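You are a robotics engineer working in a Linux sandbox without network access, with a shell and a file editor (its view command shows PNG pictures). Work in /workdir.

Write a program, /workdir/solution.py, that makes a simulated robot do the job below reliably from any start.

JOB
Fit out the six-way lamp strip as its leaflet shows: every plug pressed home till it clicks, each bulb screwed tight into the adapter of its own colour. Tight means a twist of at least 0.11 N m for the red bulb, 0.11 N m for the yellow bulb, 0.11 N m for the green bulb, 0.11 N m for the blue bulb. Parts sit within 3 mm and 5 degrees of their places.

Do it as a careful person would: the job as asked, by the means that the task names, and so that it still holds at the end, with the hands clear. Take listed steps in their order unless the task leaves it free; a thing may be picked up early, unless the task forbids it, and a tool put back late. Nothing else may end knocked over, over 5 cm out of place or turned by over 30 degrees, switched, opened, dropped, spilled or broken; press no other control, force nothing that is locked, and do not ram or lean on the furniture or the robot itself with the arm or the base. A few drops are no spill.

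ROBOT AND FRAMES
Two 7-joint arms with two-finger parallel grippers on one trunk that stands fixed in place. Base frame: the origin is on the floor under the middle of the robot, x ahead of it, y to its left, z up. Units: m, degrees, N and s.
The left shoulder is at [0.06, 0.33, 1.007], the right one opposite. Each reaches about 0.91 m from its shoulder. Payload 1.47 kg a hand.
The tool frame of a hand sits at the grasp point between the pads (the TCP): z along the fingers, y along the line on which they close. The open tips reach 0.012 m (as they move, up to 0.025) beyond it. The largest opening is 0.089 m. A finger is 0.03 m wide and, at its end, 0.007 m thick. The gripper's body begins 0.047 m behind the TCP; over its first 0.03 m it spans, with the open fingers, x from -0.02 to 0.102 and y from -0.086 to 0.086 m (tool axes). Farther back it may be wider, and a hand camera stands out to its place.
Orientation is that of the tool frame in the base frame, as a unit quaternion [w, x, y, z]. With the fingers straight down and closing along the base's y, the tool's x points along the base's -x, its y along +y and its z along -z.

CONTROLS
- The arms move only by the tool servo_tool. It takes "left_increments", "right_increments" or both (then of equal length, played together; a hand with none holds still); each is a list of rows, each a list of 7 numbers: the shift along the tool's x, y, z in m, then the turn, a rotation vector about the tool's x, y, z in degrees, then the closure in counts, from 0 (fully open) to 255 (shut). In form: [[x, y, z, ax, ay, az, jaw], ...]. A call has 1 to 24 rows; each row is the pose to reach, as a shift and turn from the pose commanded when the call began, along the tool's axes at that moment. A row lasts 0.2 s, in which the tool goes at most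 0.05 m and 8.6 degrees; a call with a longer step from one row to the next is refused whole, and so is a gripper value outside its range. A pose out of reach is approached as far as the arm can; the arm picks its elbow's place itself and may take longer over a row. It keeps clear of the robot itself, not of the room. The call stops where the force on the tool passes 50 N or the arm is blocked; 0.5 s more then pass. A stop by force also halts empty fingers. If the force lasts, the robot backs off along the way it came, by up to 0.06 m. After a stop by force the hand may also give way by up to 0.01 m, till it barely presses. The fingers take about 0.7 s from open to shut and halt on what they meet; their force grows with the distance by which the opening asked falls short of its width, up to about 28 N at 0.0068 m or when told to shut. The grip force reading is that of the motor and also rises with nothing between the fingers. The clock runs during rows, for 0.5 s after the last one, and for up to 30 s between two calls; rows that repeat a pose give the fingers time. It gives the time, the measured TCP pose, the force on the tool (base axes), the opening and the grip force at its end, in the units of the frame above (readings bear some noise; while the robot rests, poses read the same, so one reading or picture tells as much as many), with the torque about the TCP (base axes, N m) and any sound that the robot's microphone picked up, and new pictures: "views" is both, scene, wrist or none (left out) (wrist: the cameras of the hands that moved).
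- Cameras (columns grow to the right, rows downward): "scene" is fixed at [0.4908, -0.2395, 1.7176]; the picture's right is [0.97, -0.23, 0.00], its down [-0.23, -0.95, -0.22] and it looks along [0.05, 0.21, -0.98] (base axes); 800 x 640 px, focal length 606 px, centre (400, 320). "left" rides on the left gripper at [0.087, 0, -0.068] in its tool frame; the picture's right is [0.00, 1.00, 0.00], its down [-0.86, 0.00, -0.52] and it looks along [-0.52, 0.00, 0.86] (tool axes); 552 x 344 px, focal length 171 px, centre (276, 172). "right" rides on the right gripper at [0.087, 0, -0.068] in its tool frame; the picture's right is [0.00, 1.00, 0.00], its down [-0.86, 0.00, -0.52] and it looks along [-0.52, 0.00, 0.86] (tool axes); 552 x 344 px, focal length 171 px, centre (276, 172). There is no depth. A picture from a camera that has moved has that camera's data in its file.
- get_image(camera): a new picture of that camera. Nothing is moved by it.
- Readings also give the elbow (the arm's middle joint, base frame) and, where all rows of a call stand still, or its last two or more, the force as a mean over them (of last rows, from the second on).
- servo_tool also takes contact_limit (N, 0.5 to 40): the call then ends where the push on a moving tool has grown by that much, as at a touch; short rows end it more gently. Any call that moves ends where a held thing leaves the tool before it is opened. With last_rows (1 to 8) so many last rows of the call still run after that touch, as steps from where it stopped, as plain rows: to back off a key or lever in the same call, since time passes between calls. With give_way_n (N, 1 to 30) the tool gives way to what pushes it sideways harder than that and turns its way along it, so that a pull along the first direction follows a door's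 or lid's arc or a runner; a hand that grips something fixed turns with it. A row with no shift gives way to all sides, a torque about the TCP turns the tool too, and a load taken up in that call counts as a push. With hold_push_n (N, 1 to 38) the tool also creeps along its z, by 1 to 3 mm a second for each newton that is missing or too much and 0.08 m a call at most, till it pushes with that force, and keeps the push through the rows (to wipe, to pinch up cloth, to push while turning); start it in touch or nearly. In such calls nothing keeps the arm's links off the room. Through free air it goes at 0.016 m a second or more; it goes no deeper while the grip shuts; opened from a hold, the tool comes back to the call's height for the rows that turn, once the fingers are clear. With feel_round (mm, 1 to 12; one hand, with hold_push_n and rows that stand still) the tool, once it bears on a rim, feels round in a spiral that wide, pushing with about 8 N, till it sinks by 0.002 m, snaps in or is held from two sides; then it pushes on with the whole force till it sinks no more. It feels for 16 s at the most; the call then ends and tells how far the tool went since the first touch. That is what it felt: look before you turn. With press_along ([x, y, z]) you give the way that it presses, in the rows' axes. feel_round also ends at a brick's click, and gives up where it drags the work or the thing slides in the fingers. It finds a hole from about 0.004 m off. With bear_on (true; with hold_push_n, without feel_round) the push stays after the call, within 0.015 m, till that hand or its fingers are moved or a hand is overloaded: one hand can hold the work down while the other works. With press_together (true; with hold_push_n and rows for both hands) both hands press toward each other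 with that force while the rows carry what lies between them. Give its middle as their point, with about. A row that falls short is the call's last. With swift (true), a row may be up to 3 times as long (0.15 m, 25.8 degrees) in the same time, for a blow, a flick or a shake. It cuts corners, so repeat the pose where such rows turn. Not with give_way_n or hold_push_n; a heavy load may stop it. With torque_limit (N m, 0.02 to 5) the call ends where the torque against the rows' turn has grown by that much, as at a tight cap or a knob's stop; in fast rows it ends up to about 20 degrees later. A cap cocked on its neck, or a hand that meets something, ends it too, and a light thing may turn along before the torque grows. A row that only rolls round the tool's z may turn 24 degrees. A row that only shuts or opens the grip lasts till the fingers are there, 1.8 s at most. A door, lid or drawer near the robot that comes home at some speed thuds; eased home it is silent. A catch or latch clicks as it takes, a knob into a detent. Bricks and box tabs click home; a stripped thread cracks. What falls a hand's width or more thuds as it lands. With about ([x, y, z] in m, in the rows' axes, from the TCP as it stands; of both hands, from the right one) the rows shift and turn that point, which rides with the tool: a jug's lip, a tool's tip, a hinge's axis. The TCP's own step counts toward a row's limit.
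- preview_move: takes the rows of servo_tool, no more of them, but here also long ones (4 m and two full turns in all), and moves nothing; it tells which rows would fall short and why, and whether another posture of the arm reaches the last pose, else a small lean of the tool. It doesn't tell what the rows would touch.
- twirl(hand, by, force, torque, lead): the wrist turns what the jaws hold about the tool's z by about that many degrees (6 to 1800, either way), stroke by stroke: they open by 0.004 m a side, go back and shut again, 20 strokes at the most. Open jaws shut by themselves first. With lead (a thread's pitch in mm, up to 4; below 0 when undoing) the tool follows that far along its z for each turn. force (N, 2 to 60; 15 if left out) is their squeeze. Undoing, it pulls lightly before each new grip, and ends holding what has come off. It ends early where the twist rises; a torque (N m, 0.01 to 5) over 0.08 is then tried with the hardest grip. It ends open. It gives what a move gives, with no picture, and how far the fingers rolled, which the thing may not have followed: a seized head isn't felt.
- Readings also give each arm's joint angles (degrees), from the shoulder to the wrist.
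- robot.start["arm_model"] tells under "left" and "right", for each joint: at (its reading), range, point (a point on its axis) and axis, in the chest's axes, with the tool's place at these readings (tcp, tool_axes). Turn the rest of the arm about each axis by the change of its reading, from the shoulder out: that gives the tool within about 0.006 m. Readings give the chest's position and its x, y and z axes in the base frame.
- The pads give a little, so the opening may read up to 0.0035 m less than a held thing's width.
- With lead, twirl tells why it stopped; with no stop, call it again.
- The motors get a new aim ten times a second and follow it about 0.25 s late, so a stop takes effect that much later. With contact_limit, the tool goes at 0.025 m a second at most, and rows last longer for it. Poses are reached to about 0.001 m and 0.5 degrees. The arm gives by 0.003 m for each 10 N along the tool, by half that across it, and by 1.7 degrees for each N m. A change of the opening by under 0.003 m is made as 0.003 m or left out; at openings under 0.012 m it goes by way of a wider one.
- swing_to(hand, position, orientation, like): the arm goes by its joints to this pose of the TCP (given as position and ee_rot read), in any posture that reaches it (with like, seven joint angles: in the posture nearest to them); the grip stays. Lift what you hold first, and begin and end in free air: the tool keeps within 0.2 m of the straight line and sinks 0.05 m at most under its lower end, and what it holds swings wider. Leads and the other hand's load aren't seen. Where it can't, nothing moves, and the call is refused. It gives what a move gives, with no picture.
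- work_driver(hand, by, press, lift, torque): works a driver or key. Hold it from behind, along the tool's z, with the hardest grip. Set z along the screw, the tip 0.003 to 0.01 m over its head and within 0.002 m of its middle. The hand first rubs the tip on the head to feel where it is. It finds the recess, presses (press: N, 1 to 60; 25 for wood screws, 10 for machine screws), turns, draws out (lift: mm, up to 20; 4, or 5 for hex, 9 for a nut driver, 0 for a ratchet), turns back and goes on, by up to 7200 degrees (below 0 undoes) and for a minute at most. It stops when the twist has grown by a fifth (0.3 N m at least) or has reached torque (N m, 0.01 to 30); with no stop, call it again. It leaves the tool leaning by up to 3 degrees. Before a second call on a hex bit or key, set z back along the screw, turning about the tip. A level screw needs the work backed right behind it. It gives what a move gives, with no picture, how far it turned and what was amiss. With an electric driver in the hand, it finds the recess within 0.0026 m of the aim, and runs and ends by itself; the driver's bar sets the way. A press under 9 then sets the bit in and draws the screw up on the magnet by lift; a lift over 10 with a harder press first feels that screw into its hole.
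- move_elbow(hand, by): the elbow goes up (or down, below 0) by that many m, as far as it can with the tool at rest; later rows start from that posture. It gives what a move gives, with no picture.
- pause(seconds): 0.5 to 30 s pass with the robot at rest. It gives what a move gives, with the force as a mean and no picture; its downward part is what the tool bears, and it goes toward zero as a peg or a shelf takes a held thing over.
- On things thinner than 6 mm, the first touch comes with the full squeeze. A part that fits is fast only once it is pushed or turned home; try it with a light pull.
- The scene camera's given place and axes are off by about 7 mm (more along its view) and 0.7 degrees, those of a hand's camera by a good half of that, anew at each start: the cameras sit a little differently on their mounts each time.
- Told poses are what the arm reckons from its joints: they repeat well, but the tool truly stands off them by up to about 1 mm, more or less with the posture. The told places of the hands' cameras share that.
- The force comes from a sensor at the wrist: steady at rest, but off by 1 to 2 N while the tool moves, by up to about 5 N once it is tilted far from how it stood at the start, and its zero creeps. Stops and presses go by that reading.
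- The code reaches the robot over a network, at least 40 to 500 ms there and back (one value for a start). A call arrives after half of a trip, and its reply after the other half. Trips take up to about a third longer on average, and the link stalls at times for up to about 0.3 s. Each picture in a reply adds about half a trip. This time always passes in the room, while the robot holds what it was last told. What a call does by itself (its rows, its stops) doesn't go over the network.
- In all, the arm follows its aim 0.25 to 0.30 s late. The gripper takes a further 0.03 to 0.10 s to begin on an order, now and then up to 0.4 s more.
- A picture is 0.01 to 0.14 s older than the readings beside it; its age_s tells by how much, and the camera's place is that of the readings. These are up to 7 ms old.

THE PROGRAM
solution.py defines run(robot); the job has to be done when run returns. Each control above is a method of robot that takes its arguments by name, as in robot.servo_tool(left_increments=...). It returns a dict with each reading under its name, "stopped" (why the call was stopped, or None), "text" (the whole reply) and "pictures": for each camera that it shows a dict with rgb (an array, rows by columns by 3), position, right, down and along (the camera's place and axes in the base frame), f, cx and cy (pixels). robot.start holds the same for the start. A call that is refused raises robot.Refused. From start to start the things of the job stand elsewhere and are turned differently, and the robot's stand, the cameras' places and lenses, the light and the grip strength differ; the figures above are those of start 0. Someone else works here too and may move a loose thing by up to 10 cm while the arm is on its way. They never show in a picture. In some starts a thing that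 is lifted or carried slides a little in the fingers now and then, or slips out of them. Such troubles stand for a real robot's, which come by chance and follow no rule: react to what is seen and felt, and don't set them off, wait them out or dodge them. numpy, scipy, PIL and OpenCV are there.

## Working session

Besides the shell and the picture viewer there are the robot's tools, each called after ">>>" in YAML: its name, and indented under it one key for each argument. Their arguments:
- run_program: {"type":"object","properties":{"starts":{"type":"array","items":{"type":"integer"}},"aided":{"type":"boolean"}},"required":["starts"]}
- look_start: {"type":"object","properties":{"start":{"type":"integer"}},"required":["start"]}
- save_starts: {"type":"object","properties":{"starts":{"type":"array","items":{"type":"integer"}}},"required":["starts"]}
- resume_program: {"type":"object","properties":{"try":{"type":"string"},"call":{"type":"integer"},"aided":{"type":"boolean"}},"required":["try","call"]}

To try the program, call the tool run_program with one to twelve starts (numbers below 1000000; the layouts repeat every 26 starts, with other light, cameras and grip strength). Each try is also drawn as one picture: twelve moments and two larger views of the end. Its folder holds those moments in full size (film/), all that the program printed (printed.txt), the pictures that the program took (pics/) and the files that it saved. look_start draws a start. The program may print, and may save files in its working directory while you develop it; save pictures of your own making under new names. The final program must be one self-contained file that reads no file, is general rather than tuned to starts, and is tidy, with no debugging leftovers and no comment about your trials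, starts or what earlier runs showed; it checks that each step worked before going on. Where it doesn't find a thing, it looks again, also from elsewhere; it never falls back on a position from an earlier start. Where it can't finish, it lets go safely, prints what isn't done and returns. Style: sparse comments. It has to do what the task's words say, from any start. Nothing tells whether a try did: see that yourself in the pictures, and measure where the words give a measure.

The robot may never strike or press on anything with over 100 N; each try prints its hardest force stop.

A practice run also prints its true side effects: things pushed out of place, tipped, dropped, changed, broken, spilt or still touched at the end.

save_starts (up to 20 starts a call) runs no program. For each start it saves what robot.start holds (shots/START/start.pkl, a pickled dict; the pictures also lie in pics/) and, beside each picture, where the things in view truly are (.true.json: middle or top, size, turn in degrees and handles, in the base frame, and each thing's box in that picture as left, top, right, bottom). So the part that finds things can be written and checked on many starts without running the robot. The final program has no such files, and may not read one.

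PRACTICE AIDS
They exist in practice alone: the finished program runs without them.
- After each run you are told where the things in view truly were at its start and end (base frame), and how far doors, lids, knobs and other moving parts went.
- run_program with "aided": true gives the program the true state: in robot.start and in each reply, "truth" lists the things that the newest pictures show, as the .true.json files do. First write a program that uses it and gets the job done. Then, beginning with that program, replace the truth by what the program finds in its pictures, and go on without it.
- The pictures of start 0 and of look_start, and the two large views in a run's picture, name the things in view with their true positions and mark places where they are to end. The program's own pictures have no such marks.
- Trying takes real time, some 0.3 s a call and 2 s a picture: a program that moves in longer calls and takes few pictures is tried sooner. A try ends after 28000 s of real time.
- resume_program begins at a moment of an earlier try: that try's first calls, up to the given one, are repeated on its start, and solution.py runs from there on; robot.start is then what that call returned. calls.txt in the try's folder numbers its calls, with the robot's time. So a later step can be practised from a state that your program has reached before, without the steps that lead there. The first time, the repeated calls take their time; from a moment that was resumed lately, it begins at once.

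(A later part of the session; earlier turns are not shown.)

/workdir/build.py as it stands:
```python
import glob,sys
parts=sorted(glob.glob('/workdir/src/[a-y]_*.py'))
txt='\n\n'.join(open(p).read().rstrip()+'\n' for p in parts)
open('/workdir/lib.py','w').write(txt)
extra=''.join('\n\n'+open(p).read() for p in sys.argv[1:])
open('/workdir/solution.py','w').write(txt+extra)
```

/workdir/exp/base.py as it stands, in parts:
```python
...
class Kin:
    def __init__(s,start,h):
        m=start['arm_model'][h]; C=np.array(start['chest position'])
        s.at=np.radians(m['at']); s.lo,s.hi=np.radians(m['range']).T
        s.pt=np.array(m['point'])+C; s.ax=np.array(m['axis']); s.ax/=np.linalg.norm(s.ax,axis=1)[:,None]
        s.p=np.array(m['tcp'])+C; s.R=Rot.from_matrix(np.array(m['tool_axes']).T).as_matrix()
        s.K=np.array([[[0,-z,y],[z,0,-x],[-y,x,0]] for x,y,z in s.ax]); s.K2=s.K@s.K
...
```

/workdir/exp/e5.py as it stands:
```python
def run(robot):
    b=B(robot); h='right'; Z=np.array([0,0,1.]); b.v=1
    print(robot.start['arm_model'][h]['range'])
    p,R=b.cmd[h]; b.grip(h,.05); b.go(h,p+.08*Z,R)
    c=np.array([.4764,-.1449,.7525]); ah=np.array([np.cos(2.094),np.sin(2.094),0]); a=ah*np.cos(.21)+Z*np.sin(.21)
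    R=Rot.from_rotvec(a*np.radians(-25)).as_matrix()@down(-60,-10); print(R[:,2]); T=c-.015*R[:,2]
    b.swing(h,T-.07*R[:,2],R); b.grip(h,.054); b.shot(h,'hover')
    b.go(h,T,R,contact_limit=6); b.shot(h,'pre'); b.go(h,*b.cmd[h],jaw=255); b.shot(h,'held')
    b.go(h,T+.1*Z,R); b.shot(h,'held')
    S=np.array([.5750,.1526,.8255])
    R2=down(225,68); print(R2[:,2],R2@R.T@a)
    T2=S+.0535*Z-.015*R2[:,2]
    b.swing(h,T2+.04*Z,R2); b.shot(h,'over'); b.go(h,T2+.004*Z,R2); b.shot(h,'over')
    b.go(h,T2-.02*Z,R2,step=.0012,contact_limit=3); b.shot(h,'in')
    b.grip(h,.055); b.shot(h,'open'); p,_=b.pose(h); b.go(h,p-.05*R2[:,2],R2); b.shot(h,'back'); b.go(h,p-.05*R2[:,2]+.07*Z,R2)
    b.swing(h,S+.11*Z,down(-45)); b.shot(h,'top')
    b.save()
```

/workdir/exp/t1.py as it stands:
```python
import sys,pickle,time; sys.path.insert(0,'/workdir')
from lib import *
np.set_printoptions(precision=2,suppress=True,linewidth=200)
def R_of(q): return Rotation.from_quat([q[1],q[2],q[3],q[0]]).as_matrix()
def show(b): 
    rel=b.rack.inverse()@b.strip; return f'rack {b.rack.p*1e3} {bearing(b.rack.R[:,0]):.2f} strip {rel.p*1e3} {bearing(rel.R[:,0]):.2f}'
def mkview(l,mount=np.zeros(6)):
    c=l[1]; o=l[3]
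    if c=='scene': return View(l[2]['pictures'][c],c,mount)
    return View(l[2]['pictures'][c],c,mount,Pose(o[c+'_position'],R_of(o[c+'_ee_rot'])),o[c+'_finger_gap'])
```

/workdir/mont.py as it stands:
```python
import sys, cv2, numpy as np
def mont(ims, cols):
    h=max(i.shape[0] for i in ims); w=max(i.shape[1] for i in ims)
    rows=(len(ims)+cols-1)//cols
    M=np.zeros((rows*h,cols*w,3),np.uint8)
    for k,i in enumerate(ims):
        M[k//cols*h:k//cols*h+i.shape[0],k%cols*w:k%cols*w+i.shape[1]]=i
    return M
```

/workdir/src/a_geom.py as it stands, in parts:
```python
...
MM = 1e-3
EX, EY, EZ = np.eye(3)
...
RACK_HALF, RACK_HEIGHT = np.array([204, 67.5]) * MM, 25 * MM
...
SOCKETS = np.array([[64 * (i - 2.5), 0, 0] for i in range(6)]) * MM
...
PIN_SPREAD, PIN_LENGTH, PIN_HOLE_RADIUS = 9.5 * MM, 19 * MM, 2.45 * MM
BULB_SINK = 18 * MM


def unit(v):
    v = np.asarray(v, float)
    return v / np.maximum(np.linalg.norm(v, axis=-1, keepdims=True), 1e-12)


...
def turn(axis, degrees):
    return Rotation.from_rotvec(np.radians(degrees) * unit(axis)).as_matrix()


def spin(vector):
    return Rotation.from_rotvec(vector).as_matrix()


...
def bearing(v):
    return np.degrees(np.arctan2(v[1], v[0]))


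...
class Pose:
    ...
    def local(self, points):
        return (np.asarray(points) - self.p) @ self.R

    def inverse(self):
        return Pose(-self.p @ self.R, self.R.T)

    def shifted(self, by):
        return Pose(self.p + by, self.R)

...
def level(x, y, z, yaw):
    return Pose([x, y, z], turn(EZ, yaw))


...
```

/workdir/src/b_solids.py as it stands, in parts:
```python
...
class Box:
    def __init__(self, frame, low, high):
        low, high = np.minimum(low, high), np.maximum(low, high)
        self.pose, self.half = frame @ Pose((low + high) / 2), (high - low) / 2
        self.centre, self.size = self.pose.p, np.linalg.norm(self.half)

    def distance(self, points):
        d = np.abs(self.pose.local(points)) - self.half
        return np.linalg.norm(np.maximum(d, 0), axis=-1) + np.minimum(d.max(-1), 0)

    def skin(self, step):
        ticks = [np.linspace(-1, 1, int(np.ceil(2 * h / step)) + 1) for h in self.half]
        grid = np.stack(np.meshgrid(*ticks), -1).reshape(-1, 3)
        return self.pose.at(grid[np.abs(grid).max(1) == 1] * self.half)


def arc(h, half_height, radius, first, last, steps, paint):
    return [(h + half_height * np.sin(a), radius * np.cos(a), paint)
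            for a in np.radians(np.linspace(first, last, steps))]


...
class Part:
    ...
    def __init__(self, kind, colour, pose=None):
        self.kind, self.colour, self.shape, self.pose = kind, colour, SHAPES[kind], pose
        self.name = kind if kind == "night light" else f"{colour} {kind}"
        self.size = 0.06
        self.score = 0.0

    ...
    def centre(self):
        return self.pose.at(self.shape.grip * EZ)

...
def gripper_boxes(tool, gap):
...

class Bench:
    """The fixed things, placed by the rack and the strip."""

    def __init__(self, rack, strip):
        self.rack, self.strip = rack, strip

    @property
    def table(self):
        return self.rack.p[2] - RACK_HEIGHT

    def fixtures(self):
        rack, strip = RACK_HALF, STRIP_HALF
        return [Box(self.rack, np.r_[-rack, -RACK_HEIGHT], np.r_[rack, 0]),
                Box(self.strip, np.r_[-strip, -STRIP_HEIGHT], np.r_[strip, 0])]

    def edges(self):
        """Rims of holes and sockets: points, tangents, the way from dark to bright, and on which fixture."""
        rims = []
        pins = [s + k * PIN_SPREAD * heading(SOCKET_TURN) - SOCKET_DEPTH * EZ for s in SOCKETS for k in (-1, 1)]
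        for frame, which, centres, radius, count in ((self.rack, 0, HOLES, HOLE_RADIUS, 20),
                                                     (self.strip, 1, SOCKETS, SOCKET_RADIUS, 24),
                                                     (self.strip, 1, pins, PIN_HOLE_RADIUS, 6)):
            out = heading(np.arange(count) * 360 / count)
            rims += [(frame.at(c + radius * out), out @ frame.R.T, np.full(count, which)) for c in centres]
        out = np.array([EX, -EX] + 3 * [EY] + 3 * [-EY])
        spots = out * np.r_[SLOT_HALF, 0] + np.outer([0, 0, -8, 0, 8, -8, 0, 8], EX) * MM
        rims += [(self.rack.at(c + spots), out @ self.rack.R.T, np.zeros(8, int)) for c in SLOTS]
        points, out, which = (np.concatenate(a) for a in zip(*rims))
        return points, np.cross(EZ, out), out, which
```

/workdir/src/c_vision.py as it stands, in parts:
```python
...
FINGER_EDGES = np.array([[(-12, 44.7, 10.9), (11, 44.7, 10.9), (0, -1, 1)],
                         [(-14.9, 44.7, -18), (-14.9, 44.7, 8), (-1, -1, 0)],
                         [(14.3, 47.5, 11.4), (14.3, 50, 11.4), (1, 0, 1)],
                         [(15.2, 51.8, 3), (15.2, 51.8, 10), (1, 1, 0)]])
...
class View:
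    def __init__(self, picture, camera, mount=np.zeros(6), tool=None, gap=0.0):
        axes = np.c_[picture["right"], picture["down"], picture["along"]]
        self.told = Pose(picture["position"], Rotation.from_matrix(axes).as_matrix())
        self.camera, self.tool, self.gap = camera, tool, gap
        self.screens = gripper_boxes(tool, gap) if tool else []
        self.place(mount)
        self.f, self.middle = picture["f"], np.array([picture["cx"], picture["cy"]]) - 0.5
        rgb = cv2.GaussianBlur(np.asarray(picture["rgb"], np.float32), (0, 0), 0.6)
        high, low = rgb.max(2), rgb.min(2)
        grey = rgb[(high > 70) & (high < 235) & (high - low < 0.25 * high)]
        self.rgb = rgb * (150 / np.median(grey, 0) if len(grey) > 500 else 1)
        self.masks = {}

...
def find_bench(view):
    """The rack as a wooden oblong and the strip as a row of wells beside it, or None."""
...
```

```bash
cd /workdir && cat > exp/t10.py <<'EOF'
from t2 import *
L=pickle.load(open('runs/005_start0/log.pkl','rb')); L0=pickle.load(open('runs/004_start0/log.pkl','rb'))
for l in L+L0:
    if l[1]!='right': continue
    v=mkview(l); r=v.tool.inverse()@v.told; pic=l[2]['pictures']['right']
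    print(r.p*1e3,Rotation.from_matrix(r.R).as_rotvec(degrees=True),pic.get('age_s'),np.rint(l[3]['right_joint angles']).astype(int),int(pic['rgb'].mean()),(pic['rgb'].min(2)>250).mean().round(2))
print(pic.keys(),pic['position'],pic['right'],pic['f'],l[2]['text'])
EOF
python3 exp/t10.py
```

```text
[ 86.37   0.26 -67.68] [-24.38 -24.32  87.5 ] 0.099 [ 44  -3  -5 132   6  25 -11] 111 0.0
[ 86.65   0.24 -67.42] [-24.45 -24.46  87.45] 0.098 [ 51  28   2 103  -5  34  11] 111 0.0
[ 85.88   0.1  -67.58] [-24.53 -24.47  87.54] 0.106 [ 52   1   2 142  -7  22  16] 101 0.0
[ 86.45   0.39 -67.47] [-24.5  -24.5   87.45] 0.109 [ 39  28   1 104   1  33  -6] 115 0.0
[ 86.38   0.33 -68.21] [-24.36 -24.34  87.44] 0.099 [ 36   1   3 143   5  22 -11] 104 0.0
[ 85.17  -0.09 -68.  ] [-24.5  -24.36  87.52] 0.116 [ 27  32   1  96   6  37 -22] 132 0.0
[ 87.78   0.23 -67.52] [-24.66 -24.36  87.74] 0.113 [ 19   6   3 135  13  26 -34] 109 0.0
[ 85.91  -0.12 -68.08] [-24.43 -24.42  87.61] 0.09 [  29   46    1   69   14   69 -110] 129 0.0
[ 85.93  -0.29 -67.32] [-24.4  -24.61  87.48] 0.11 [  21   57    1   49   13   80 -116] 123 0.0
[ 87.38   0.04 -67.45] [-24.52 -24.46  87.39] 0.104 [ 52  42  -2  77 -15  64 103] 135 0.0
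[ 86.59  -0.45 -67.48] [-24.35 -24.31  87.48] 0.092 [ 155  -25 -106  108  -26   67 -166] 113 0.0
[ 86.71  -0.26 -67.51] [-24.4  -24.38  87.51] 0.091 [ 175  -60 -109   79  -56   80 -160] 127 0.0
[ 86.99  -0.69 -67.51] [-24.45 -24.33  87.51] 0.107 [ 169  -63 -110   75  -58   80 -169] 122 0.0
[ 87.54  -1.98 -68.01] [-24.06 -24.25  87.75] 0.113 [ 168  -82  -85   73  -83   97 -176] 123 0.0
[ 86.07   0.25 -67.99] [-24.34 -24.28  87.42] 0.091 [168 -77 -91  73 -77  93   4] 110 0.0
[ 86.66  -0.13 -67.95] [-24.29 -24.49  87.4 ] 0.108 [169 -76 -89  90 -76  92  22] 104 0.0
[ 86.19   0.2  -68.19] [-24.45 -24.53  87.63] 0.09 [170 -80 -85  90 -80  95 -67] 107 0.0
[ 86.37  -0.51 -67.7 ] [-24.43 -24.36  87.69] 0.091 [ 175  -74  -93   82  -74   90 -108] 128 0.0
[ 86.23  -0.59 -67.67] [-24.37 -24.36  87.58] 0.087 [175 -74 -92 102 -75  85 -88] 110 0.0
[ 86.18   0.02 -67.36] [-24.47 -24.42  87.42] 0.099 [175 -71 -94 102 -72  82   2] 94 0.0
[ 87.12   0.48 -67.65] [-24.39 -24.41  87.58] 0.105 [152 -68 -86 123 -70  81   6] 87 0.0
[ 86.44   0.21 -67.57] [-24.4  -24.39  87.44] 0.11 [152 -57 -91 124 -62  72  87] 88 0.0
[ 86.99   1.63 -67.88] [-24.35 -24.6   87.58] 0.1 [175 -77 -91  94 -77  88  59] 93 0.0
[ 85.72   0.16 -68.06] [-24.42 -24.43  87.66] 0.109 [176 -79 -89  94 -78  90 -31] 102 0.0
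dict_keys(['position', 'right', 'down', 'along', 'f', 'cx', 'cy', 'age_s', 'rgb']) [0.39 0.19 0.9 ] [ 0.86  0.5  -0.  ] 170.6 taken
```

```bash
cd /workdir && cat > src/e_arm.py <<'EOF'
# ---------------------------------------------------------------- arms

# Balls round the links at zero angles: the joint they follow, ahead of and above the shoulder, radius.
LINK_BALLS = np.array([(0, 0, -0.2, 0.065), (0, 0, -0.1, 0.065), (0, 0, 0, 0.075), (2, 0, 0.1, 0.065),
                       (2, 0, 0.2, 0.06), (3, 0.05, 0.29, 0.075), (4, -0.01, 0.36, 0.055), (4, -0.025, 0.44, 0.05),
                       (5, -0.025, 0.52, 0.055), (5, -0.025, 0.61, 0.07), (6, -0.1, 0.62, 0.05),
                       (6, -0.1, 0.68, 0.047), (7, -0.1, 0.76, 0.06), (7, -0.1, 0.84, 0.055), (7, -0.19, 0.8, 0.035)])
ARM_BALLS = 12


class Chain:
    """The kinematics of one arm, for many postures at once."""

    def __init__(self, start, hand):
        model = start["arm_model"][hand]
        chest = Pose(start["chest position"], np.transpose(start["chest axes"]))
        self.at = np.radians(model["at"])
        self.low, self.high = np.radians(model["range"]).T
        self.pivots, self.axes = chest.at(model["point"]), unit(model["axis"]) @ chest.R.T
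        self.end = chest @ Pose(model["tcp"], Rotation.from_matrix(np.transpose(model["tool_axes"])).as_matrix())
        self.crosses = np.cross(np.eye(3), self.axes[:, None])
        self.shoulder = self.pivots[1]
        self.owners, self.radii = LINK_BALLS[:, 0].astype(int), LINK_BALLS[:, 3]
        R, t = (a[0, self.owners] for a in self.links(np.zeros((1, 7))))
        self.centres = np.einsum("kij,ki->kj", R, self.shoulder + LINK_BALLS[:, 1:3] @ [EX, EZ] - t)

    def links(self, q):
        R, t = np.zeros((len(q), 8, 3, 3)), np.zeros((len(q), 8, 3))
        R[:, 0] = np.eye(3)
        for i, (K, pivot) in enumerate(zip(self.crosses, self.pivots)):
            by = (q[:, i] - self.at[i])[:, None, None]
            R[:, i + 1] = R[:, i] @ (np.eye(3) + np.sin(by) * K + (1 - np.cos(by)) * (K @ K))
            t[:, i + 1] = t[:, i] + (R[:, i] - R[:, i + 1]) @ pivot
        return R, t

    def tool(self, q):
        """Place, axes and Jacobian of the tool. A shift of 0.25 m counts like a turn of one radian."""
        R, t = self.links(q)
        p = R[:, 7] @ self.end.p + t[:, 7]
        axes, pivots = (np.einsum("nkij,kj->nki", R[:, :7], v) for v in (self.axes, self.pivots))
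        return p, R[:, 7] @ self.end.R, np.concatenate([4 * np.cross(axes, p[:, None] - pivots - t[:, :7]), axes], 2)

    def balls(self, q):
        R, t = (a[:, self.owners] for a in self.links(q))
        return np.einsum("nkij,kj->nki", R, self.centres) + t

    def solve(self, p, R, q, rounds=30):
        """Postures near q that reach p and, unless it is None, R; and which of them do."""
        for _ in range(rounds):
            at, axes, J = self.tool(q)
            error = 4 * (p - at)
            if R is not None:
                M = R @ axes.transpose(0, 2, 1)
                sine = (M[:, [2, 0, 1], [1, 2, 0]] - M[:, [1, 2, 0], [2, 0, 1]]) / 2
                angle = np.arctan2(np.linalg.norm(sine, axis=1), (np.trace(M, axis1=1, axis2=2) - 1) / 2)
                error = np.c_[error, unit(sine) * angle[:, None]]
            J = J[..., :error.shape[1]]
            step = (J @ np.linalg.solve(J.transpose(0, 2, 1) @ J + 0.002 * np.eye(J.shape[2]), error[..., None]))[..., 0]
            q = np.clip(q + step / np.maximum(1, np.abs(step).max(1, keepdims=True) / 0.5),
                        self.low + 0.1, self.high - 0.1)
        return q, np.linalg.norm(error, axis=1) < 0.003

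    def room(self, q, solids):
        """How far the links stay from the solids, and the hand and wrist from the arm's own root."""
        balls = self.balls(q)
        own = np.linalg.norm(balls[:, 9:, None] - balls[:, None, :5], axis=3) - self.radii[9:, None] - self.radii[:5]
        return np.minimum(own.min((1, 2)), clearance(balls[:, 3:ARM_BALLS], self.radii[3:ARM_BALLS], solids, 0.03))

    def strain(self, q):
        """A cost for postures near the joints' ends, near a singularity, or with the elbow swung out."""
        slack = np.minimum(q - self.low, self.high - q)
        ease = np.linalg.svd(self.tool(q)[2], compute_uv=False)[:, -1]
        return (12 * (np.maximum(0.5 - slack, 0) ** 2).sum(1) + 60 * np.maximum(0.3 - ease, 0) ** 2
                + 0.4 * q[:, 2] ** 2)

    def postures(self, stations, near, solids, seeds=14):
        """For stations (hover pose, working pose): postures at the hover pose and their costs, a row each."""
        random = np.random.default_rng(0)
        hover, work = ([np.repeat([getattr(s[k], part) for s in stations], seeds, 0) for part in "pR"] for k in (0, 1))
        out = work[0] - self.shoulder
        q = random.uniform([-0.5, -0.2, -0.7, 1, -2.6, -1, -2.7], [0.5, 0.8, 0.7, 2.2, 2.6, 1.8, 2.7], (len(out), 7))
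        q[:, 0] += np.arctan2(out[:, 1], out[:, 0]) * np.sign(self.axes[0, 2])
        q[1::2, 4] /= 4
        q[::seeds] = near
        low, reached = self.solve(*work, q)
        high, hovers = self.solve(*hover, low, 12)
        room = np.minimum(self.room(low, solids), self.room(high, solids))
        cost = np.maximum(self.strain(low), self.strain(high)) + 2 * shortfall(room, 0.025)
        cost += 3 * np.maximum(np.abs(high - low).max(1) - 0.5, 0)
        cost[~(reached & hovers & (room > 0.004))] = np.inf
        return high.reshape(-1, seeds, 7), cost.reshape(-1, seeds)

    def passable(self, first, last, body, solids, margin, ceiling):
        q = np.linspace(first, last, 3 + int(np.abs(last - first).max() / 0.06))
        p, R, _ = self.tool(q)
        way = unit(p[-1] - p[0])
        stray = np.linalg.norm(np.cross(p - p[0], way), axis=1).max()
        return (stray < (0.15 if np.isinf(ceiling) else 0.05) and p[:, 2].max() < ceiling
                and p[:, 2].min() > p[[0, -1], 2].min() - 0.035 and self.room(q, solids).min() > 0.002
                and body.room(p, R, solids, margin + MM).min() > margin)

    def route(self, first, last, body, solids, keep_low):
        """Postures to swing through from first to last, as few and as low as can be, or None."""
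        p, R, _ = self.tool(np.array([first, last]))
        margin = min(0.012, 0.7 * body.room(p, R, solids, 0.02).min() - 0.1 * MM)
        count = 3 + int(max(np.abs(last - first).max() / 0.45, np.linalg.norm(p[1] - p[0]) / 0.1))
        for rise in (0, 0.03, 0.06, 0.1, 0.16, 0.24):
            line = np.linspace(p[0], p[1], count)
            line[:, 2] = p[:, 2].max() + rise
            ends = self.solve(line[[0, -1]], R, np.array([first, last]), 12)[0]
            path = np.vstack([first, self.solve(line, None, np.linspace(*ends, count), 12)[0], last])
            ceiling, hops = line[0, 2] + 0.04 if keep_low else np.inf, [0]
            while hops[-1] is not None and hops[-1] < len(path) - 1:
                hops.append(next((k for k in range(len(path) - 1, hops[-1], -1)
                                  if self.passable(path[hops[-1]], path[k], body, solids, margin, ceiling)), None))
            if hops[-1] is not None:
                return path[hops[1:]]
        return None


def effort(first, last):
    change = np.abs(last - first)
    return 0.15 * change.max(-1) + 0.05 * change.sum(-1) + 0.25 * change[..., 4]
EOF
python3 - <<'EOF'
s=open('/workdir/src/b_solids.py').read()
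s=s.replace('''        self.centre, self.size = self.pose.p, np.linalg.norm(self.half)
''','''        self.centre, self.size = self.pose.p, np.linalg.norm(self.half)
        self.extent = np.abs(self.pose.R) @ self.half
''')
s=s.replace('''def arc(h,''','''class Ball:
    def __init__(self, centre, radius):
        self.centre, self.size, self.extent = centre, radius, np.full(3, radius)

    def distance(self, points):
        return np.linalg.norm(points - self.centre, axis=-1) - self.size


def arc(h,''')
s=s.replace('''        self.size = 0.06
''','''        self.size, self.extent = 0.06, np.full(3, 0.052)
''')
s=s.replace('''class Bench:''','''def clearance(points, padding, solids, most):
    """For each row of padded points, the distance to the nearest solid, up to most."""
    flat = points.reshape(-1, 3)
    x, y, z = np.ascontiguousarray(flat.T)
    reach = most + np.max(padding)
    distance, low, high = np.full(len(flat), reach), flat.min(0), flat.max(0)
    for solid in solids:
        a, b = solid.centre - solid.extent - reach, solid.centre + solid.extent + reach
        if (a < high).all() and (b > low).all():
            near = np.flatnonzero((z < b[2]) & (x > a[0]) & (x < b[0]) & (y > a[1]) & (y < b[1]))
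            distance[near] = np.minimum(distance[near], solid.distance(flat[near]))
    return np.minimum((distance.reshape(points.shape[:-1]) - padding).min(-1), most)


def shortfall(room, wanted):
    return np.maximum(1 - room / wanted, 0) ** 2


class Body:
    """Points on a gripper, and on what it holds, in the tool frame."""

    def __init__(self, gap, load=None, fine=False):
        boxes = gripper_boxes(Pose(np.zeros(3)), gap)
        tips = [box.centre[2] > -0.025 for box in boxes]
        skins = [box.skin(0.007 if tip and fine else 0.02) for box, tip in zip(boxes, tips)]
        pads = [0 if tip else 3 * MM for tip in tips]
        if load:
            skins += [load.pose.at(load.shape.points[::2, ::6].reshape(-1, 3)), *(p.skin(0.02) for p in load.pin_boxes())]
        self.points = np.concatenate(skins)
        self.padding = np.concatenate([np.full(len(s), pad) for s, pad in zip(skins, pads + [0, 0])])

    def room(self, p, R, solids, most):
        return clearance(self.points @ np.transpose(R, (0, 2, 1)) + np.asarray(p)[:, None], self.padding, solids, most)


class Bench:''')
s=s.replace('''    def distance(self, points):
        return self.shape.distance(self.pose.local(points))
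''','''    def distance(self, points):
        return self.shape.distance(self.pose.local(points))

    def pin_boxes(self):
        return [Box(self.pose, np.array([-0.0105, -0.0105, -PIN_LENGTH]), np.array([0.0105, 0.0105, 0]))] * self.shape.pins
''')
s=s.replace('''    def edges(self):
        """Rims''','''    def surroundings(self):
        """Table, the strip's board, the leaflets, the wall and the next kit, each with room to spare."""
        table = self.rack @ Pose(-RACK_HEIGHT * EZ)
        spans = [((-700, -500, -300), (900, 600, 0)), ((-226, 134, 0), (226, 226, 6.5)), ((-400, 410, 0), (900, 700, 900)),
                 ((280, -55, 0), (390, 200, 26)), ((298, -15, 0), (365, 105, 138)), ((280, 95, 0), (385, 195, 93)),
                 ((380, -90, 0), (900, 230, 60))]
        leaning = table @ Pose([0, 0.222, 0], turn(EX, -24))
        return ([Box(table, np.multiply(a, MM), np.multiply(b, MM)) for a, b in spans]
                + [Box(leaning, np.array([-0.25, 0, 0]), np.array([0.9, 0.15, 0.3]))])

    def edges(self):
        """Rims''')
open('/workdir/src/b_solids.py','w').write(s)
EOF
cat > src/f_hand.py <<'EOF'
class Setback(Exception):
    """A step did not work; the job looks again and goes on."""


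class Hand:
    def __init__(self, robot, name, readings):
        self.robot, self.name, self.readings = robot, name, readings
        self.chain = Chain(robot.start, name)
        self.aim, self.jaw = self.pose, self.counts(self.gap)
        self.lens = self.pose.inverse() @ View(robot.start["pictures"][name], name).told
        self.load, self.parked = None, False

    def read(self, what):
        return np.array(self.readings[f"{self.name}_{what}"])

    @property
    def pose(self):
        return Pose(self.read("position"), Rotation.from_quat(np.roll(self.read("ee_rot"), -1)).as_matrix())

    @property
    def q(self):
        return np.radians(self.read("joint angles"))

    @property
    def gap(self):
        return float(self.read("finger_gap"))

    @staticmethod
    def counts(gap):
        return float(np.clip(255 * (1 - gap / FULL_GAP), 0, 255))

    def call(self, control, goal=None, **arguments):
        """Run a control. True if it ran to its end and, given a goal, came there."""
        reply = getattr(self.robot, control)(**arguments)
        self.readings.update(reply)
        arrived = not reply["stopped"] and (goal is None or np.linalg.norm(self.pose.p - goal.p) < 0.005)
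        self.aim = goal if arrived and goal else self.pose
        return arrived

    def follow(self, poses, **options):
        steps = [self.aim.inverse() @ pose for pose in poses]
        rows = [[*s.p, *Rotation.from_matrix(s.R).as_rotvec(degrees=True), self.jaw] for s in steps]
        yields = "hold_push_n" in options or "give_way_n" in options
        return self.call("servo_tool", None if yields else poses[-1], views="none",
                         **{f"{self.name}_increments": np.array(rows).tolist()}, **options)

    def move(self, goal, step=0.03, **options):
        shift, twist = goal.p - self.aim.p, Rotation.from_matrix(goal.R @ self.aim.R.T).as_rotvec()
        count = int(min(24, 1 + max(np.linalg.norm(shift) / step, np.linalg.norm(twist) / 0.13)))
        return self.follow([Pose(self.aim.p + t * shift, spin(t * twist) @ self.aim.R)
                            for t in np.arange(1, count + 1) / count], **options)

    def rise(self, by):
        return self.move(self.aim.shifted(by * EZ), 0.02)

    def set_gap(self, gap):
        if abs(self.counts(gap) - self.jaw) > 1:
            self.jaw = self.counts(gap)
            self.follow([self.aim])

    def swing(self, q):
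        p, R, _ = self.chain.tool(q[None])
        self.parked = False
        try:
            return self.call("swing_to", Pose(p[0], R[0]), hand=self.name, position=p[0].tolist(),
                             orientation=np.roll(Rotation.from_matrix(R[0]).as_quat(), 1).tolist(),
                             like=np.degrees(q).tolist())
        except self.robot.Refused:
            return False

    def look(self, mount):
        picture = self.robot.get_image(camera=self.name)["pictures"][self.name]
        return View(picture, self.name, mount, self.lens.inverse(), self.gap)
EOF
python3 - <<'EOF'
s=open('/workdir/src/c_vision.py').read()
s=s.replace('mount=np.zeros(6), tool=None, gap=0.0):','mount=np.zeros(6), to_tool=None, gap=0.0):')
s=s.replace('''        self.camera, self.tool, self.gap = camera, tool, gap
        self.screens = gripper_boxes(tool, gap) if tool else []
''','''        self.camera, self.tool, self.gap = camera, to_tool and self.told @ to_tool, gap
        self.screens = gripper_boxes(self.tool, gap) if to_tool else []
''')
open('/workdir/src/c_vision.py','w').write(s)
s=open('/workdir/src/a_geom.py').read()
s=s.replace('BULB_SINK = 18 * MM','BULB_SINK = 18 * MM\nFULL_GAP = 88.8 * MM')
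open('/workdir/src/a_geom.py','w').write(s)
s=open('/workdir/exp/t1.py').read()
s=s[:s.index('    return View(l[2][\'pictures\'][c],c,mount,Pose')]+'''    return View(l[2]['pictures'][c],c,mount,LENS.inverse(),o[c+'_finger_gap'])
D0=pickle.load(open('/workdir/shots/0/start.pkl','rb'))
LENS=Pose(D0['right_position'],R_of(D0['right_ee_rot'])).inverse()@View(D0['pictures']['right'],'right').told
'''
open('/workdir/exp/t1.py','w').write(s)
EOF
python3 build.py; python3 exp/t9.py | head -9; cat > exp/t11.py <<'EOF'
from t2 import *
print(LENS.p*1e3)
b,m=pickle.load(open('tmp/b0.pkl','rb'))
sol=b.fixtures()+b.surroundings()
for h in('left','right'):
    c=Chain(D0,h); q=np.radians(D0[h+'_joint angles'])[None]; p,R,J=c.tool(q); print(p,D0[h+'_position'],np.linalg.svd(J)[1],c.room(q,sol),c.strain(q)); print(c.balls(q)[0,[2,5,9,12,13,14]].ravel(),D0['pictures'][h]['position'])
    t=time.time(); st=[(Pose(b.strip.at(s)+.1*EZ,turn(EZ,-45)@np.diag([-1,1,-1])),Pose(b.strip.at(s)+.04*EZ,turn(EZ,-45)@np.diag([-1,1,-1]))) for s in SOCKETS]
    Q,C=c.postures(st,q[0],sol); print(time.time()-t,np.isfinite(C).sum(1),C.min(1)); k=C.argmin(1)
    for i in range(6): print(np.degrees(Q[i,k[i]]).round(),np.linalg.svd(c.tool(Q[i,k[i]][None])[2])[1][0,-1].round(2))
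    t=time.time(); r=c.route(q[0],Q[2,k[2]],Body(.05),sol,False); print(time.time()-t,np.degrees(r).round())
print(len(Body(.05).points),len(Body(.05,fine=True).points))
EOF
python3 exp/t11.py
```

```text
rack [463.8    0.59 763.01] -45.34 strip [  0.01 179.99  25.  ] -0.11
rack [470.73   2.27 754.62] -45.14 strip [ -0.22 180.04  24.53] 0.03 0.5 [-0.82  0.09 -1.53  1.5  -1.33  0.88] [ 1.48 -1.9   8.82 -0.32  4.91 -4.62] [575.61 152.09 779.15] [499.08  30.48 754.62]
rack [470.03   0.47 752.88] -45.25 strip [ -0.22 180.16  23.93] 0.14 0.7 [-0.39  0.26 -1.57  3.1  -3.89  2.42] [ 0.53 -2.95  9.72 -3.85  5.65 -3.12] [575.25 150.13 776.81] [498.44  28.63 752.88]
rack [471.31   2.19 754.38] -45.28 strip [ -0.26 180.04  24.94] 0.04 0.2 [-0.64  0.37 -1.72  4.94 -2.33  1.92] [ 1.15 -1.19  8.66  0.28  5.83 -2.6 ] [576.52 151.79 779.32] [499.73  30.34 754.38]
rack [470.41   1.22 753.84] -45.16 strip [ -0.31 180.03  24.01] 0.13 1.3 [-0.79 -0.02 -1.47  0.2  -1.15  1.22] [ 1.3  -2.81  9.46 -2.56  5.01 -4.9 ] [575.23 151.02 777.85] [498.77  29.42 753.84]
299 [465.62   2.35 951.52] -135 [-0.15 -0.54 -0.24] 0.02
232 [446.99 167.79 852.06] -135 [-1.02 -0.34 -1.08] -0.07
90 [326.65  46.31 852.17] -135 [-0.82 -0.09 -0.17] -0.09
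254 [538.59  76.07 852.12] -135 [-0.84 -0.47 -1.04] -0.07
[ 86.07  -0.31 -67.76]
[[0.45 0.13 1.06]] [0.4449, 0.1267, 1.0546] [[3.01 2.96 1.33 1.18 0.67 0.43]] [0.03] [0.08]
[0.06 0.33 1.01 0.07 0.34 1.3  0.36 0.18 1.31 0.45 0.13 1.18 0.45 0.13 1.1  0.36 0.13 1.14] [0.36 0.13 1.12]
0.027083158493041992 [5 9 8 7 7 0] [0.05 0.04 0.06 0.08 0.33  inf]
[ 32.   0. -21. 132.   0.  47. 147.] 0.41
[ 31.  10. -16. 121.   4.  50. 148.] 0.43
[ 36.  21. -18. 107.   8.  54. 149.] 0.4
[ 40.  32. -23.  90.  14.  60. 148.] 0.34
[ 33.  45. -14.  68.  11.  68. 154.] 0.26
[  11.   70.   54.   34.  -49.   88. -169.] 0.08
0.02316904067993164 [[ 36.  21. -18. 107.   8.  54. 149.]]
[[ 0.42 -0.19  1.05]] [0.4201, -0.1938, 1.0541] [[2.75 2.69 1.39 1.04 0.75 0.42]] [0.03] [0.17]
[ 0.06 -0.33  1.01  0.05 -0.41  1.29  0.34 -0.25  1.31  0.42 -0.19  1.18  0.42 -0.19  1.1   0.33 -0.19  1.14] [ 0.33 -0.19  1.12]
0.02466297149658203 [11  9  8  5  0  0] [3.59 2.09 1.98 2.9   inf  inf]
[ 53.  65.   0.  32.  -0.  84. -82.] 0.06
[ 48.  59.  -0.  41.   0.  79. -87.] 0.11
[ 43.  59.  -0.  42.   0.  79. -92.] 0.12
[ 35.  63.   8.  36.  -7.  82. -95.] 0.08
[  39.   68.  -27.   28.   25.   86. -108.] 0.03
[  32.   61.  -12.   40.   11.   79. -111.] 0.11
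0.009733915328979492 [[ 43.  59.  -0.  42.   0.  79. -92.]]
594 890
```

```bash
cd /workdir && cat > exp/t12.py <<'EOF'
from t2 import *
for s in range(32):
    d=pickle.load(open(f'shots/{s}/start.pkl','rb')); v=View(d['pictures']['scene'],'scene'); b=find_bench(v)
    if not b: continue
    k=(v.pose.p[2]-.755)/(v.pose.p[2]-b.rack.p[2]); S=v.pose.p+k*(b.strip.at(SOCKETS)-v.pose.p)
    D=np.array([np.linalg.norm(S[:,:2]-[.06,y],axis=1) for y in(.33,-.33)])
    print(s,round(bearing(b.rack.R[:,0])),b.rack.p[:2],' '.join('%s%d'%('LR'[i],x*1e3) for i,x in zip(D.argmin(0),D.min(0))),np.round(np.array(d['chest position'])*1e3),round(d['left_position'][2],3),round(d['right_position'][2],3))
EOF
python3 exp/t12.py
```

```text
0 -45 [0.46 0.  ] L427 L482 L539 L598 L658 L718 [   0.    0. 1007.] 1.055 1.054
1 -91 [ 0.39 -0.33] R537 R521 R512 R512 R520 R535 [   0.   -0. 1007.] 1.094 1.035
2 -45 [0.49 0.01] L456 L510 L566 L623 L682 L742 [   0.   -0. 1007.] 1.012 1.073
3 -45 [ 0.52 -0.14] L528 L589 L650 R680 R703 R731 [   0.   -0. 1007.] 0.996 1.007
4 -45 [0.51 0.06] L463 L512 L565 L619 L676 L734 [  -0.    0. 1007.] 1.095 1.024
5 -46 [ 0.55 -0.14] L558 L618 L678 R705 R729 R758 [  -0.    0. 1007.] 1.035 1.011
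6 -44 [ 0.46 -0.06] L440 L499 L559 L619 L681 R705 [  -0.    0. 1007.] 1.081 1.071
7 -45 [ 0.5  -0.03] L470 L527 L585 L645 L705 R750 [   0.    0. 1007.] 1.018 1.086
8 -44 [0.46 0.01] L423 L477 L534 L592 L651 L711 [   0.   -0. 1007.] 1.095 1.072
9 -90 [0.44 0.04] L574 L591 L615 L644 R621 R596 [   0.    0. 1007.] 1.008 1.03
10 -45 [ 0.51 -0.12] L510 L570 L631 R674 R696 R723 [  -0.    0. 1007.] 1.079 1.022
11 -44 [ 0.5  -0.04] L474 L531 L590 L650 L711 R758 [   0.   -0. 1007.] 1.065 0.995
12 -45 [ 0.5  -0.03] L466 L523 L581 L640 L700 R749 [  -0.   -0. 1007.] 1.077 1.083
13 -45 [0.46 0.01] L423 L476 L532 L588 L646 L705 [  -0.   -0. 1007.] 1.077 1.019
15 -90 [ 0.49 -0.05] L650 L674 R691 R665 R643 R627 [   0.    0. 1007.] 1.022 1.024
17 -45 [ 0.52 -0.03] L490 L546 L603 L661 L721 R770 [  -0.   -0. 1007.] 1.013 1.054
18 -45 [0.5  0.03] L465 L517 L571 L628 L686 L745 [  -0.    0. 1007.] 1.084 1.092
19 -45 [0.47 0.01] L431 L485 L541 L598 L657 L717 [  -0.   -0. 1007.] 1.084 1.036
20 -45 [ 0.53 -0.14] L538 L598 L659 R692 R715 R744 [  -0.    0. 1007.] 1.057 1.095
21 -45 [ 0.51 -0.03] L479 L535 L593 L653 L713 R764 [  -0.   -0. 1007.] 1.094 1.06
22 -90 [0.54 0.02] L680 L697 L720 R737 R712 R692 [   0.   -0. 1007.] 1.052 1.081
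23 -90 [ 0.33 -0.29] R490 R468 R454 R449 R452 R464 [  -0.   -0. 1007.] 1.095 1.058
24 -45 [0.47 0.  ] L438 L494 L552 L611 L671 L732 [   0.    0. 1007.] 1.017 0.989
26 -46 [0.46 0.01] L427 L481 L537 L595 L654 L714 [   0.   -0. 1007.] 1.011 1.036
27 -90 [ 0.39 -0.32] R531 R514 R504 R502 R508 R522 [  -0.   -0. 1007.] 1.051 1.015
28 -44 [0.48 0.01] L433 L488 L545 L604 L665 L726 [   0.    0. 1007.] 1.057 1.04
29 -46 [ 0.53 -0.13] L533 L593 L654 R690 R713 R740 [  -0.    0. 1007.] 1.094 1.04
30 -45 [0.49 0.05] L448 L499 L552 L608 L665 L723 [   0.    0. 1007.] 1.016 1.029
31 -45 [ 0.54 -0.14] L548 L608 L669 R697 R721 R750 [  -0.   -0. 1007.] 1.073 1.046
```

```bash
cd /workdir
cat > exp/e6.py <<'EOF'
def down(yaw,tilt=0): return turn(EZ,yaw)@np.diag([-1.,1,-1])@turn(EY,tilt)
def tell(h,tag=''):
    r=h.readings; ex=[l[:260] for l in r['text'].split('\n') if not l.startswith(('t:','left','right','chest'))]
    print(tag,r['t'],(h.pose.p*1e3).round(1),round(bearing(h.pose.R[:,1]),1),h.gap,h.read('force'),h.read('wrist_torque'),'J7',h.read('joint angles')[6],ex or '')
def tr(robot,cam,name):
    print('   ',[(t['centre'],t['yaw'],t['tilt']) for t in robot.get_image(camera=cam)['truth'] if t['name']==name])
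def run(robot):
    import pickle,time
    print(type(robot.start['pictures']),list(robot.start['pictures']))
    D0=pickle.load(open('/workdir/shots/0/start.pkl','rb')); robot.start['pictures']=D0['pictures']
    rd=dict(robot.start); h=Hand(robot,'right',rd); h.lens=Pose([.0865,0,-.0678])
    rack=level(.4707,.0037,.755,-45); b=Bench(rack,rack@Pose([0,.18,.025])); sol=b.fixtures()+b.surroundings()
    S=np.array([.5753,.153,.8555]); sol.append(Ball(S,.023))
    W=Pose(S+.014*EZ,down(0)); H=W.shifted(.05*EZ)
    Q,C=h.chain.postures([(H,W)],h.q,sol[:-1]); c=C[0]+effort(h.q,Q[0]); q=Q[0,c.argmin()]; print(np.degrees(q).round(),c.min())
    r=h.chain.route(h.q,q,Body(h.gap),sol,False); t=time.time()
    for x in r: print(h.swing(x),np.degrees(x).round(),np.degrees(h.q).round(),rd['t'])
    h.move(W,contact_limit=5); tell(h); tr(robot,'right','red bulb')
    for i in range(5):
        h.call('twirl',hand='right',by=240,force=15,torque=.15,lead=3.6); tell(h,'tw'); tr(robot,'right','red bulb')
EOF
python3 build.py exp/e6.py
```

```text
(no output)
```

>>> resume_program:
  try: "010_start0"
  call: 63
  aided: true

```text
start 0: the program ran to its end; ended at 248 s after 14 calls; force stops 0; side effects: none; picture: runs/011_start0/film.png
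truly, at the start (base frame, m): dome night light middle [0.647, -0.169, 0.753], turned 40.0 degrees; dome night light middle [0.364, 0.224, 0.753], turned -158.0 degrees; red bulb adapter middle [0.521, 0.11, 0.75], turned 142.0 degrees; yellow bulb adapter middle [0.499, 0.032, 0.777], turned -45.0 degrees; green bulb adapter middle [0.682, -0.123, 0.75], turned -34.0 degrees; blue bulb adapter middle [0.555, -0.209, 0.75], turned -49.0 degrees; red bulb middle [0.484, -0.158, 0.749], turned -105.0 degrees; yellow bulb middle [0.478, 0.146, 0.753], turned -142.0 degrees; green bulb middle [0.355, -0.014, 0.749], turned -14.0 degrees; blue bulb middle [0.597, 0.022, 0.749], turned 145.0 degrees; lamp strip leaflet middle [0.71, 0.263, 0.863], turned -45.0 degrees; stand post middle [0.714, -0.219, 0.8], turned -45.0 degrees; stopper rod middle [0.755, -0.178, 0.806], turned -45.0 degrees
truly, at the end (base frame, m): dome night light middle [0.647, -0.169, 0.753], turned 40.0 degrees; dome night light middle [0.364, 0.224, 0.753], turned -158.0 degrees; red bulb adapter middle [0.521, 0.11, 0.75], turned 142.0 degrees; yellow bulb adapter middle [0.575, 0.153, 0.785], turned 0.0 degrees; green bulb adapter middle [0.682, -0.123, 0.75], turned -34.0 degrees; blue bulb adapter middle [0.555, -0.209, 0.75], turned -49.0 degrees; red bulb middle [0.577, 0.153, 0.84], turned 116.0 degrees; yellow bulb middle [0.478, 0.146, 0.753], turned -142.0 degrees; green bulb middle [0.355, -0.014, 0.749], turned -14.0 degrees; blue bulb middle [0.597, 0.022, 0.749], turned 145.0 degrees; lamp strip leaflet middle [0.71, 0.263, 0.863], turned -45.0 degrees; bean hopper middle [0.806, -0.127, 0.778], turned -45.0 degrees; stopper rod middle [0.755, -0.178, 0.806], turned -45.0 degrees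; stand post middle [0.714, -0.219, 0.8], turned -45.0 degrees
<class 'dict'> []
[  48.   67.  -26.   23.   24.   93. -141.] inf
True [  50.   44.  -29.   61.   51.   81. -143.] [  48.   44.  -26.   62.   49.   80. -143.] 147.1
True [  48.   67.  -26.   23.   24.   93. -141.] [  50.   65.  -31.   27.   28.   91. -143.] 149.1
 152.1 [574.8 153.2 869.9] 89.9 0.0556 [-0.3 -0.2  0. ] [ 0.03 -0.05  0.  ] J7 -145.5 
    [([0.575, 0.154, 0.84], -122.0, 1)]
tw 162.2 [575.1 154.8 868.4] -150.0 0.0645 [-0.5  0.  -0.3] [ 0.01 -0.08 -0.01] J7 95.1 ['fingers rolled: 240.0', 'strokes: 2']
    [([0.576, 0.153, 0.84], -2.0, 0)]
tw 180.9 [574.4 152.9 868.5] 150.3 0.0645 [-0.8  0.  -0.5] [ 0.   -0.13  0.  ] J7 155.9 ['fingers rolled: 240.0', 'strokes: 2']
    [([0.577, 0.155, 0.84], 117.0, 0)]
tw 209.4 [574.3 153.6 869.3] -90.0 0.0645 [-0.7 -0.4 -0.1] [ 0.07 -0.11  0.01] J7 42.2 ['fingers rolled: 240.0', 'strokes: 3']
    [([0.574, 0.154, 0.84], -123.0, 0)]
tw 228.9 [574.3 153.6 869.7] -149.7 0.0645 [-0.7 -0.3 -0.5] [ 0.06 -0.1   0.  ] J7 100.0 ['fingers rolled: 240.0', 'strokes: 3']
    [([0.574, 0.153, 0.84], -4.0, 0)]
tw 247.6 [574.6 153.2 869.6] 150.4 0.0645 [-0.7 -0.4  0. ] [ 0.07 -0.11  0.  ] J7 157.7 ['fingers rolled: 240.0', 'strokes: 2']
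    [([0.577, 0.153, 0.84], 116.0, 0)]
```

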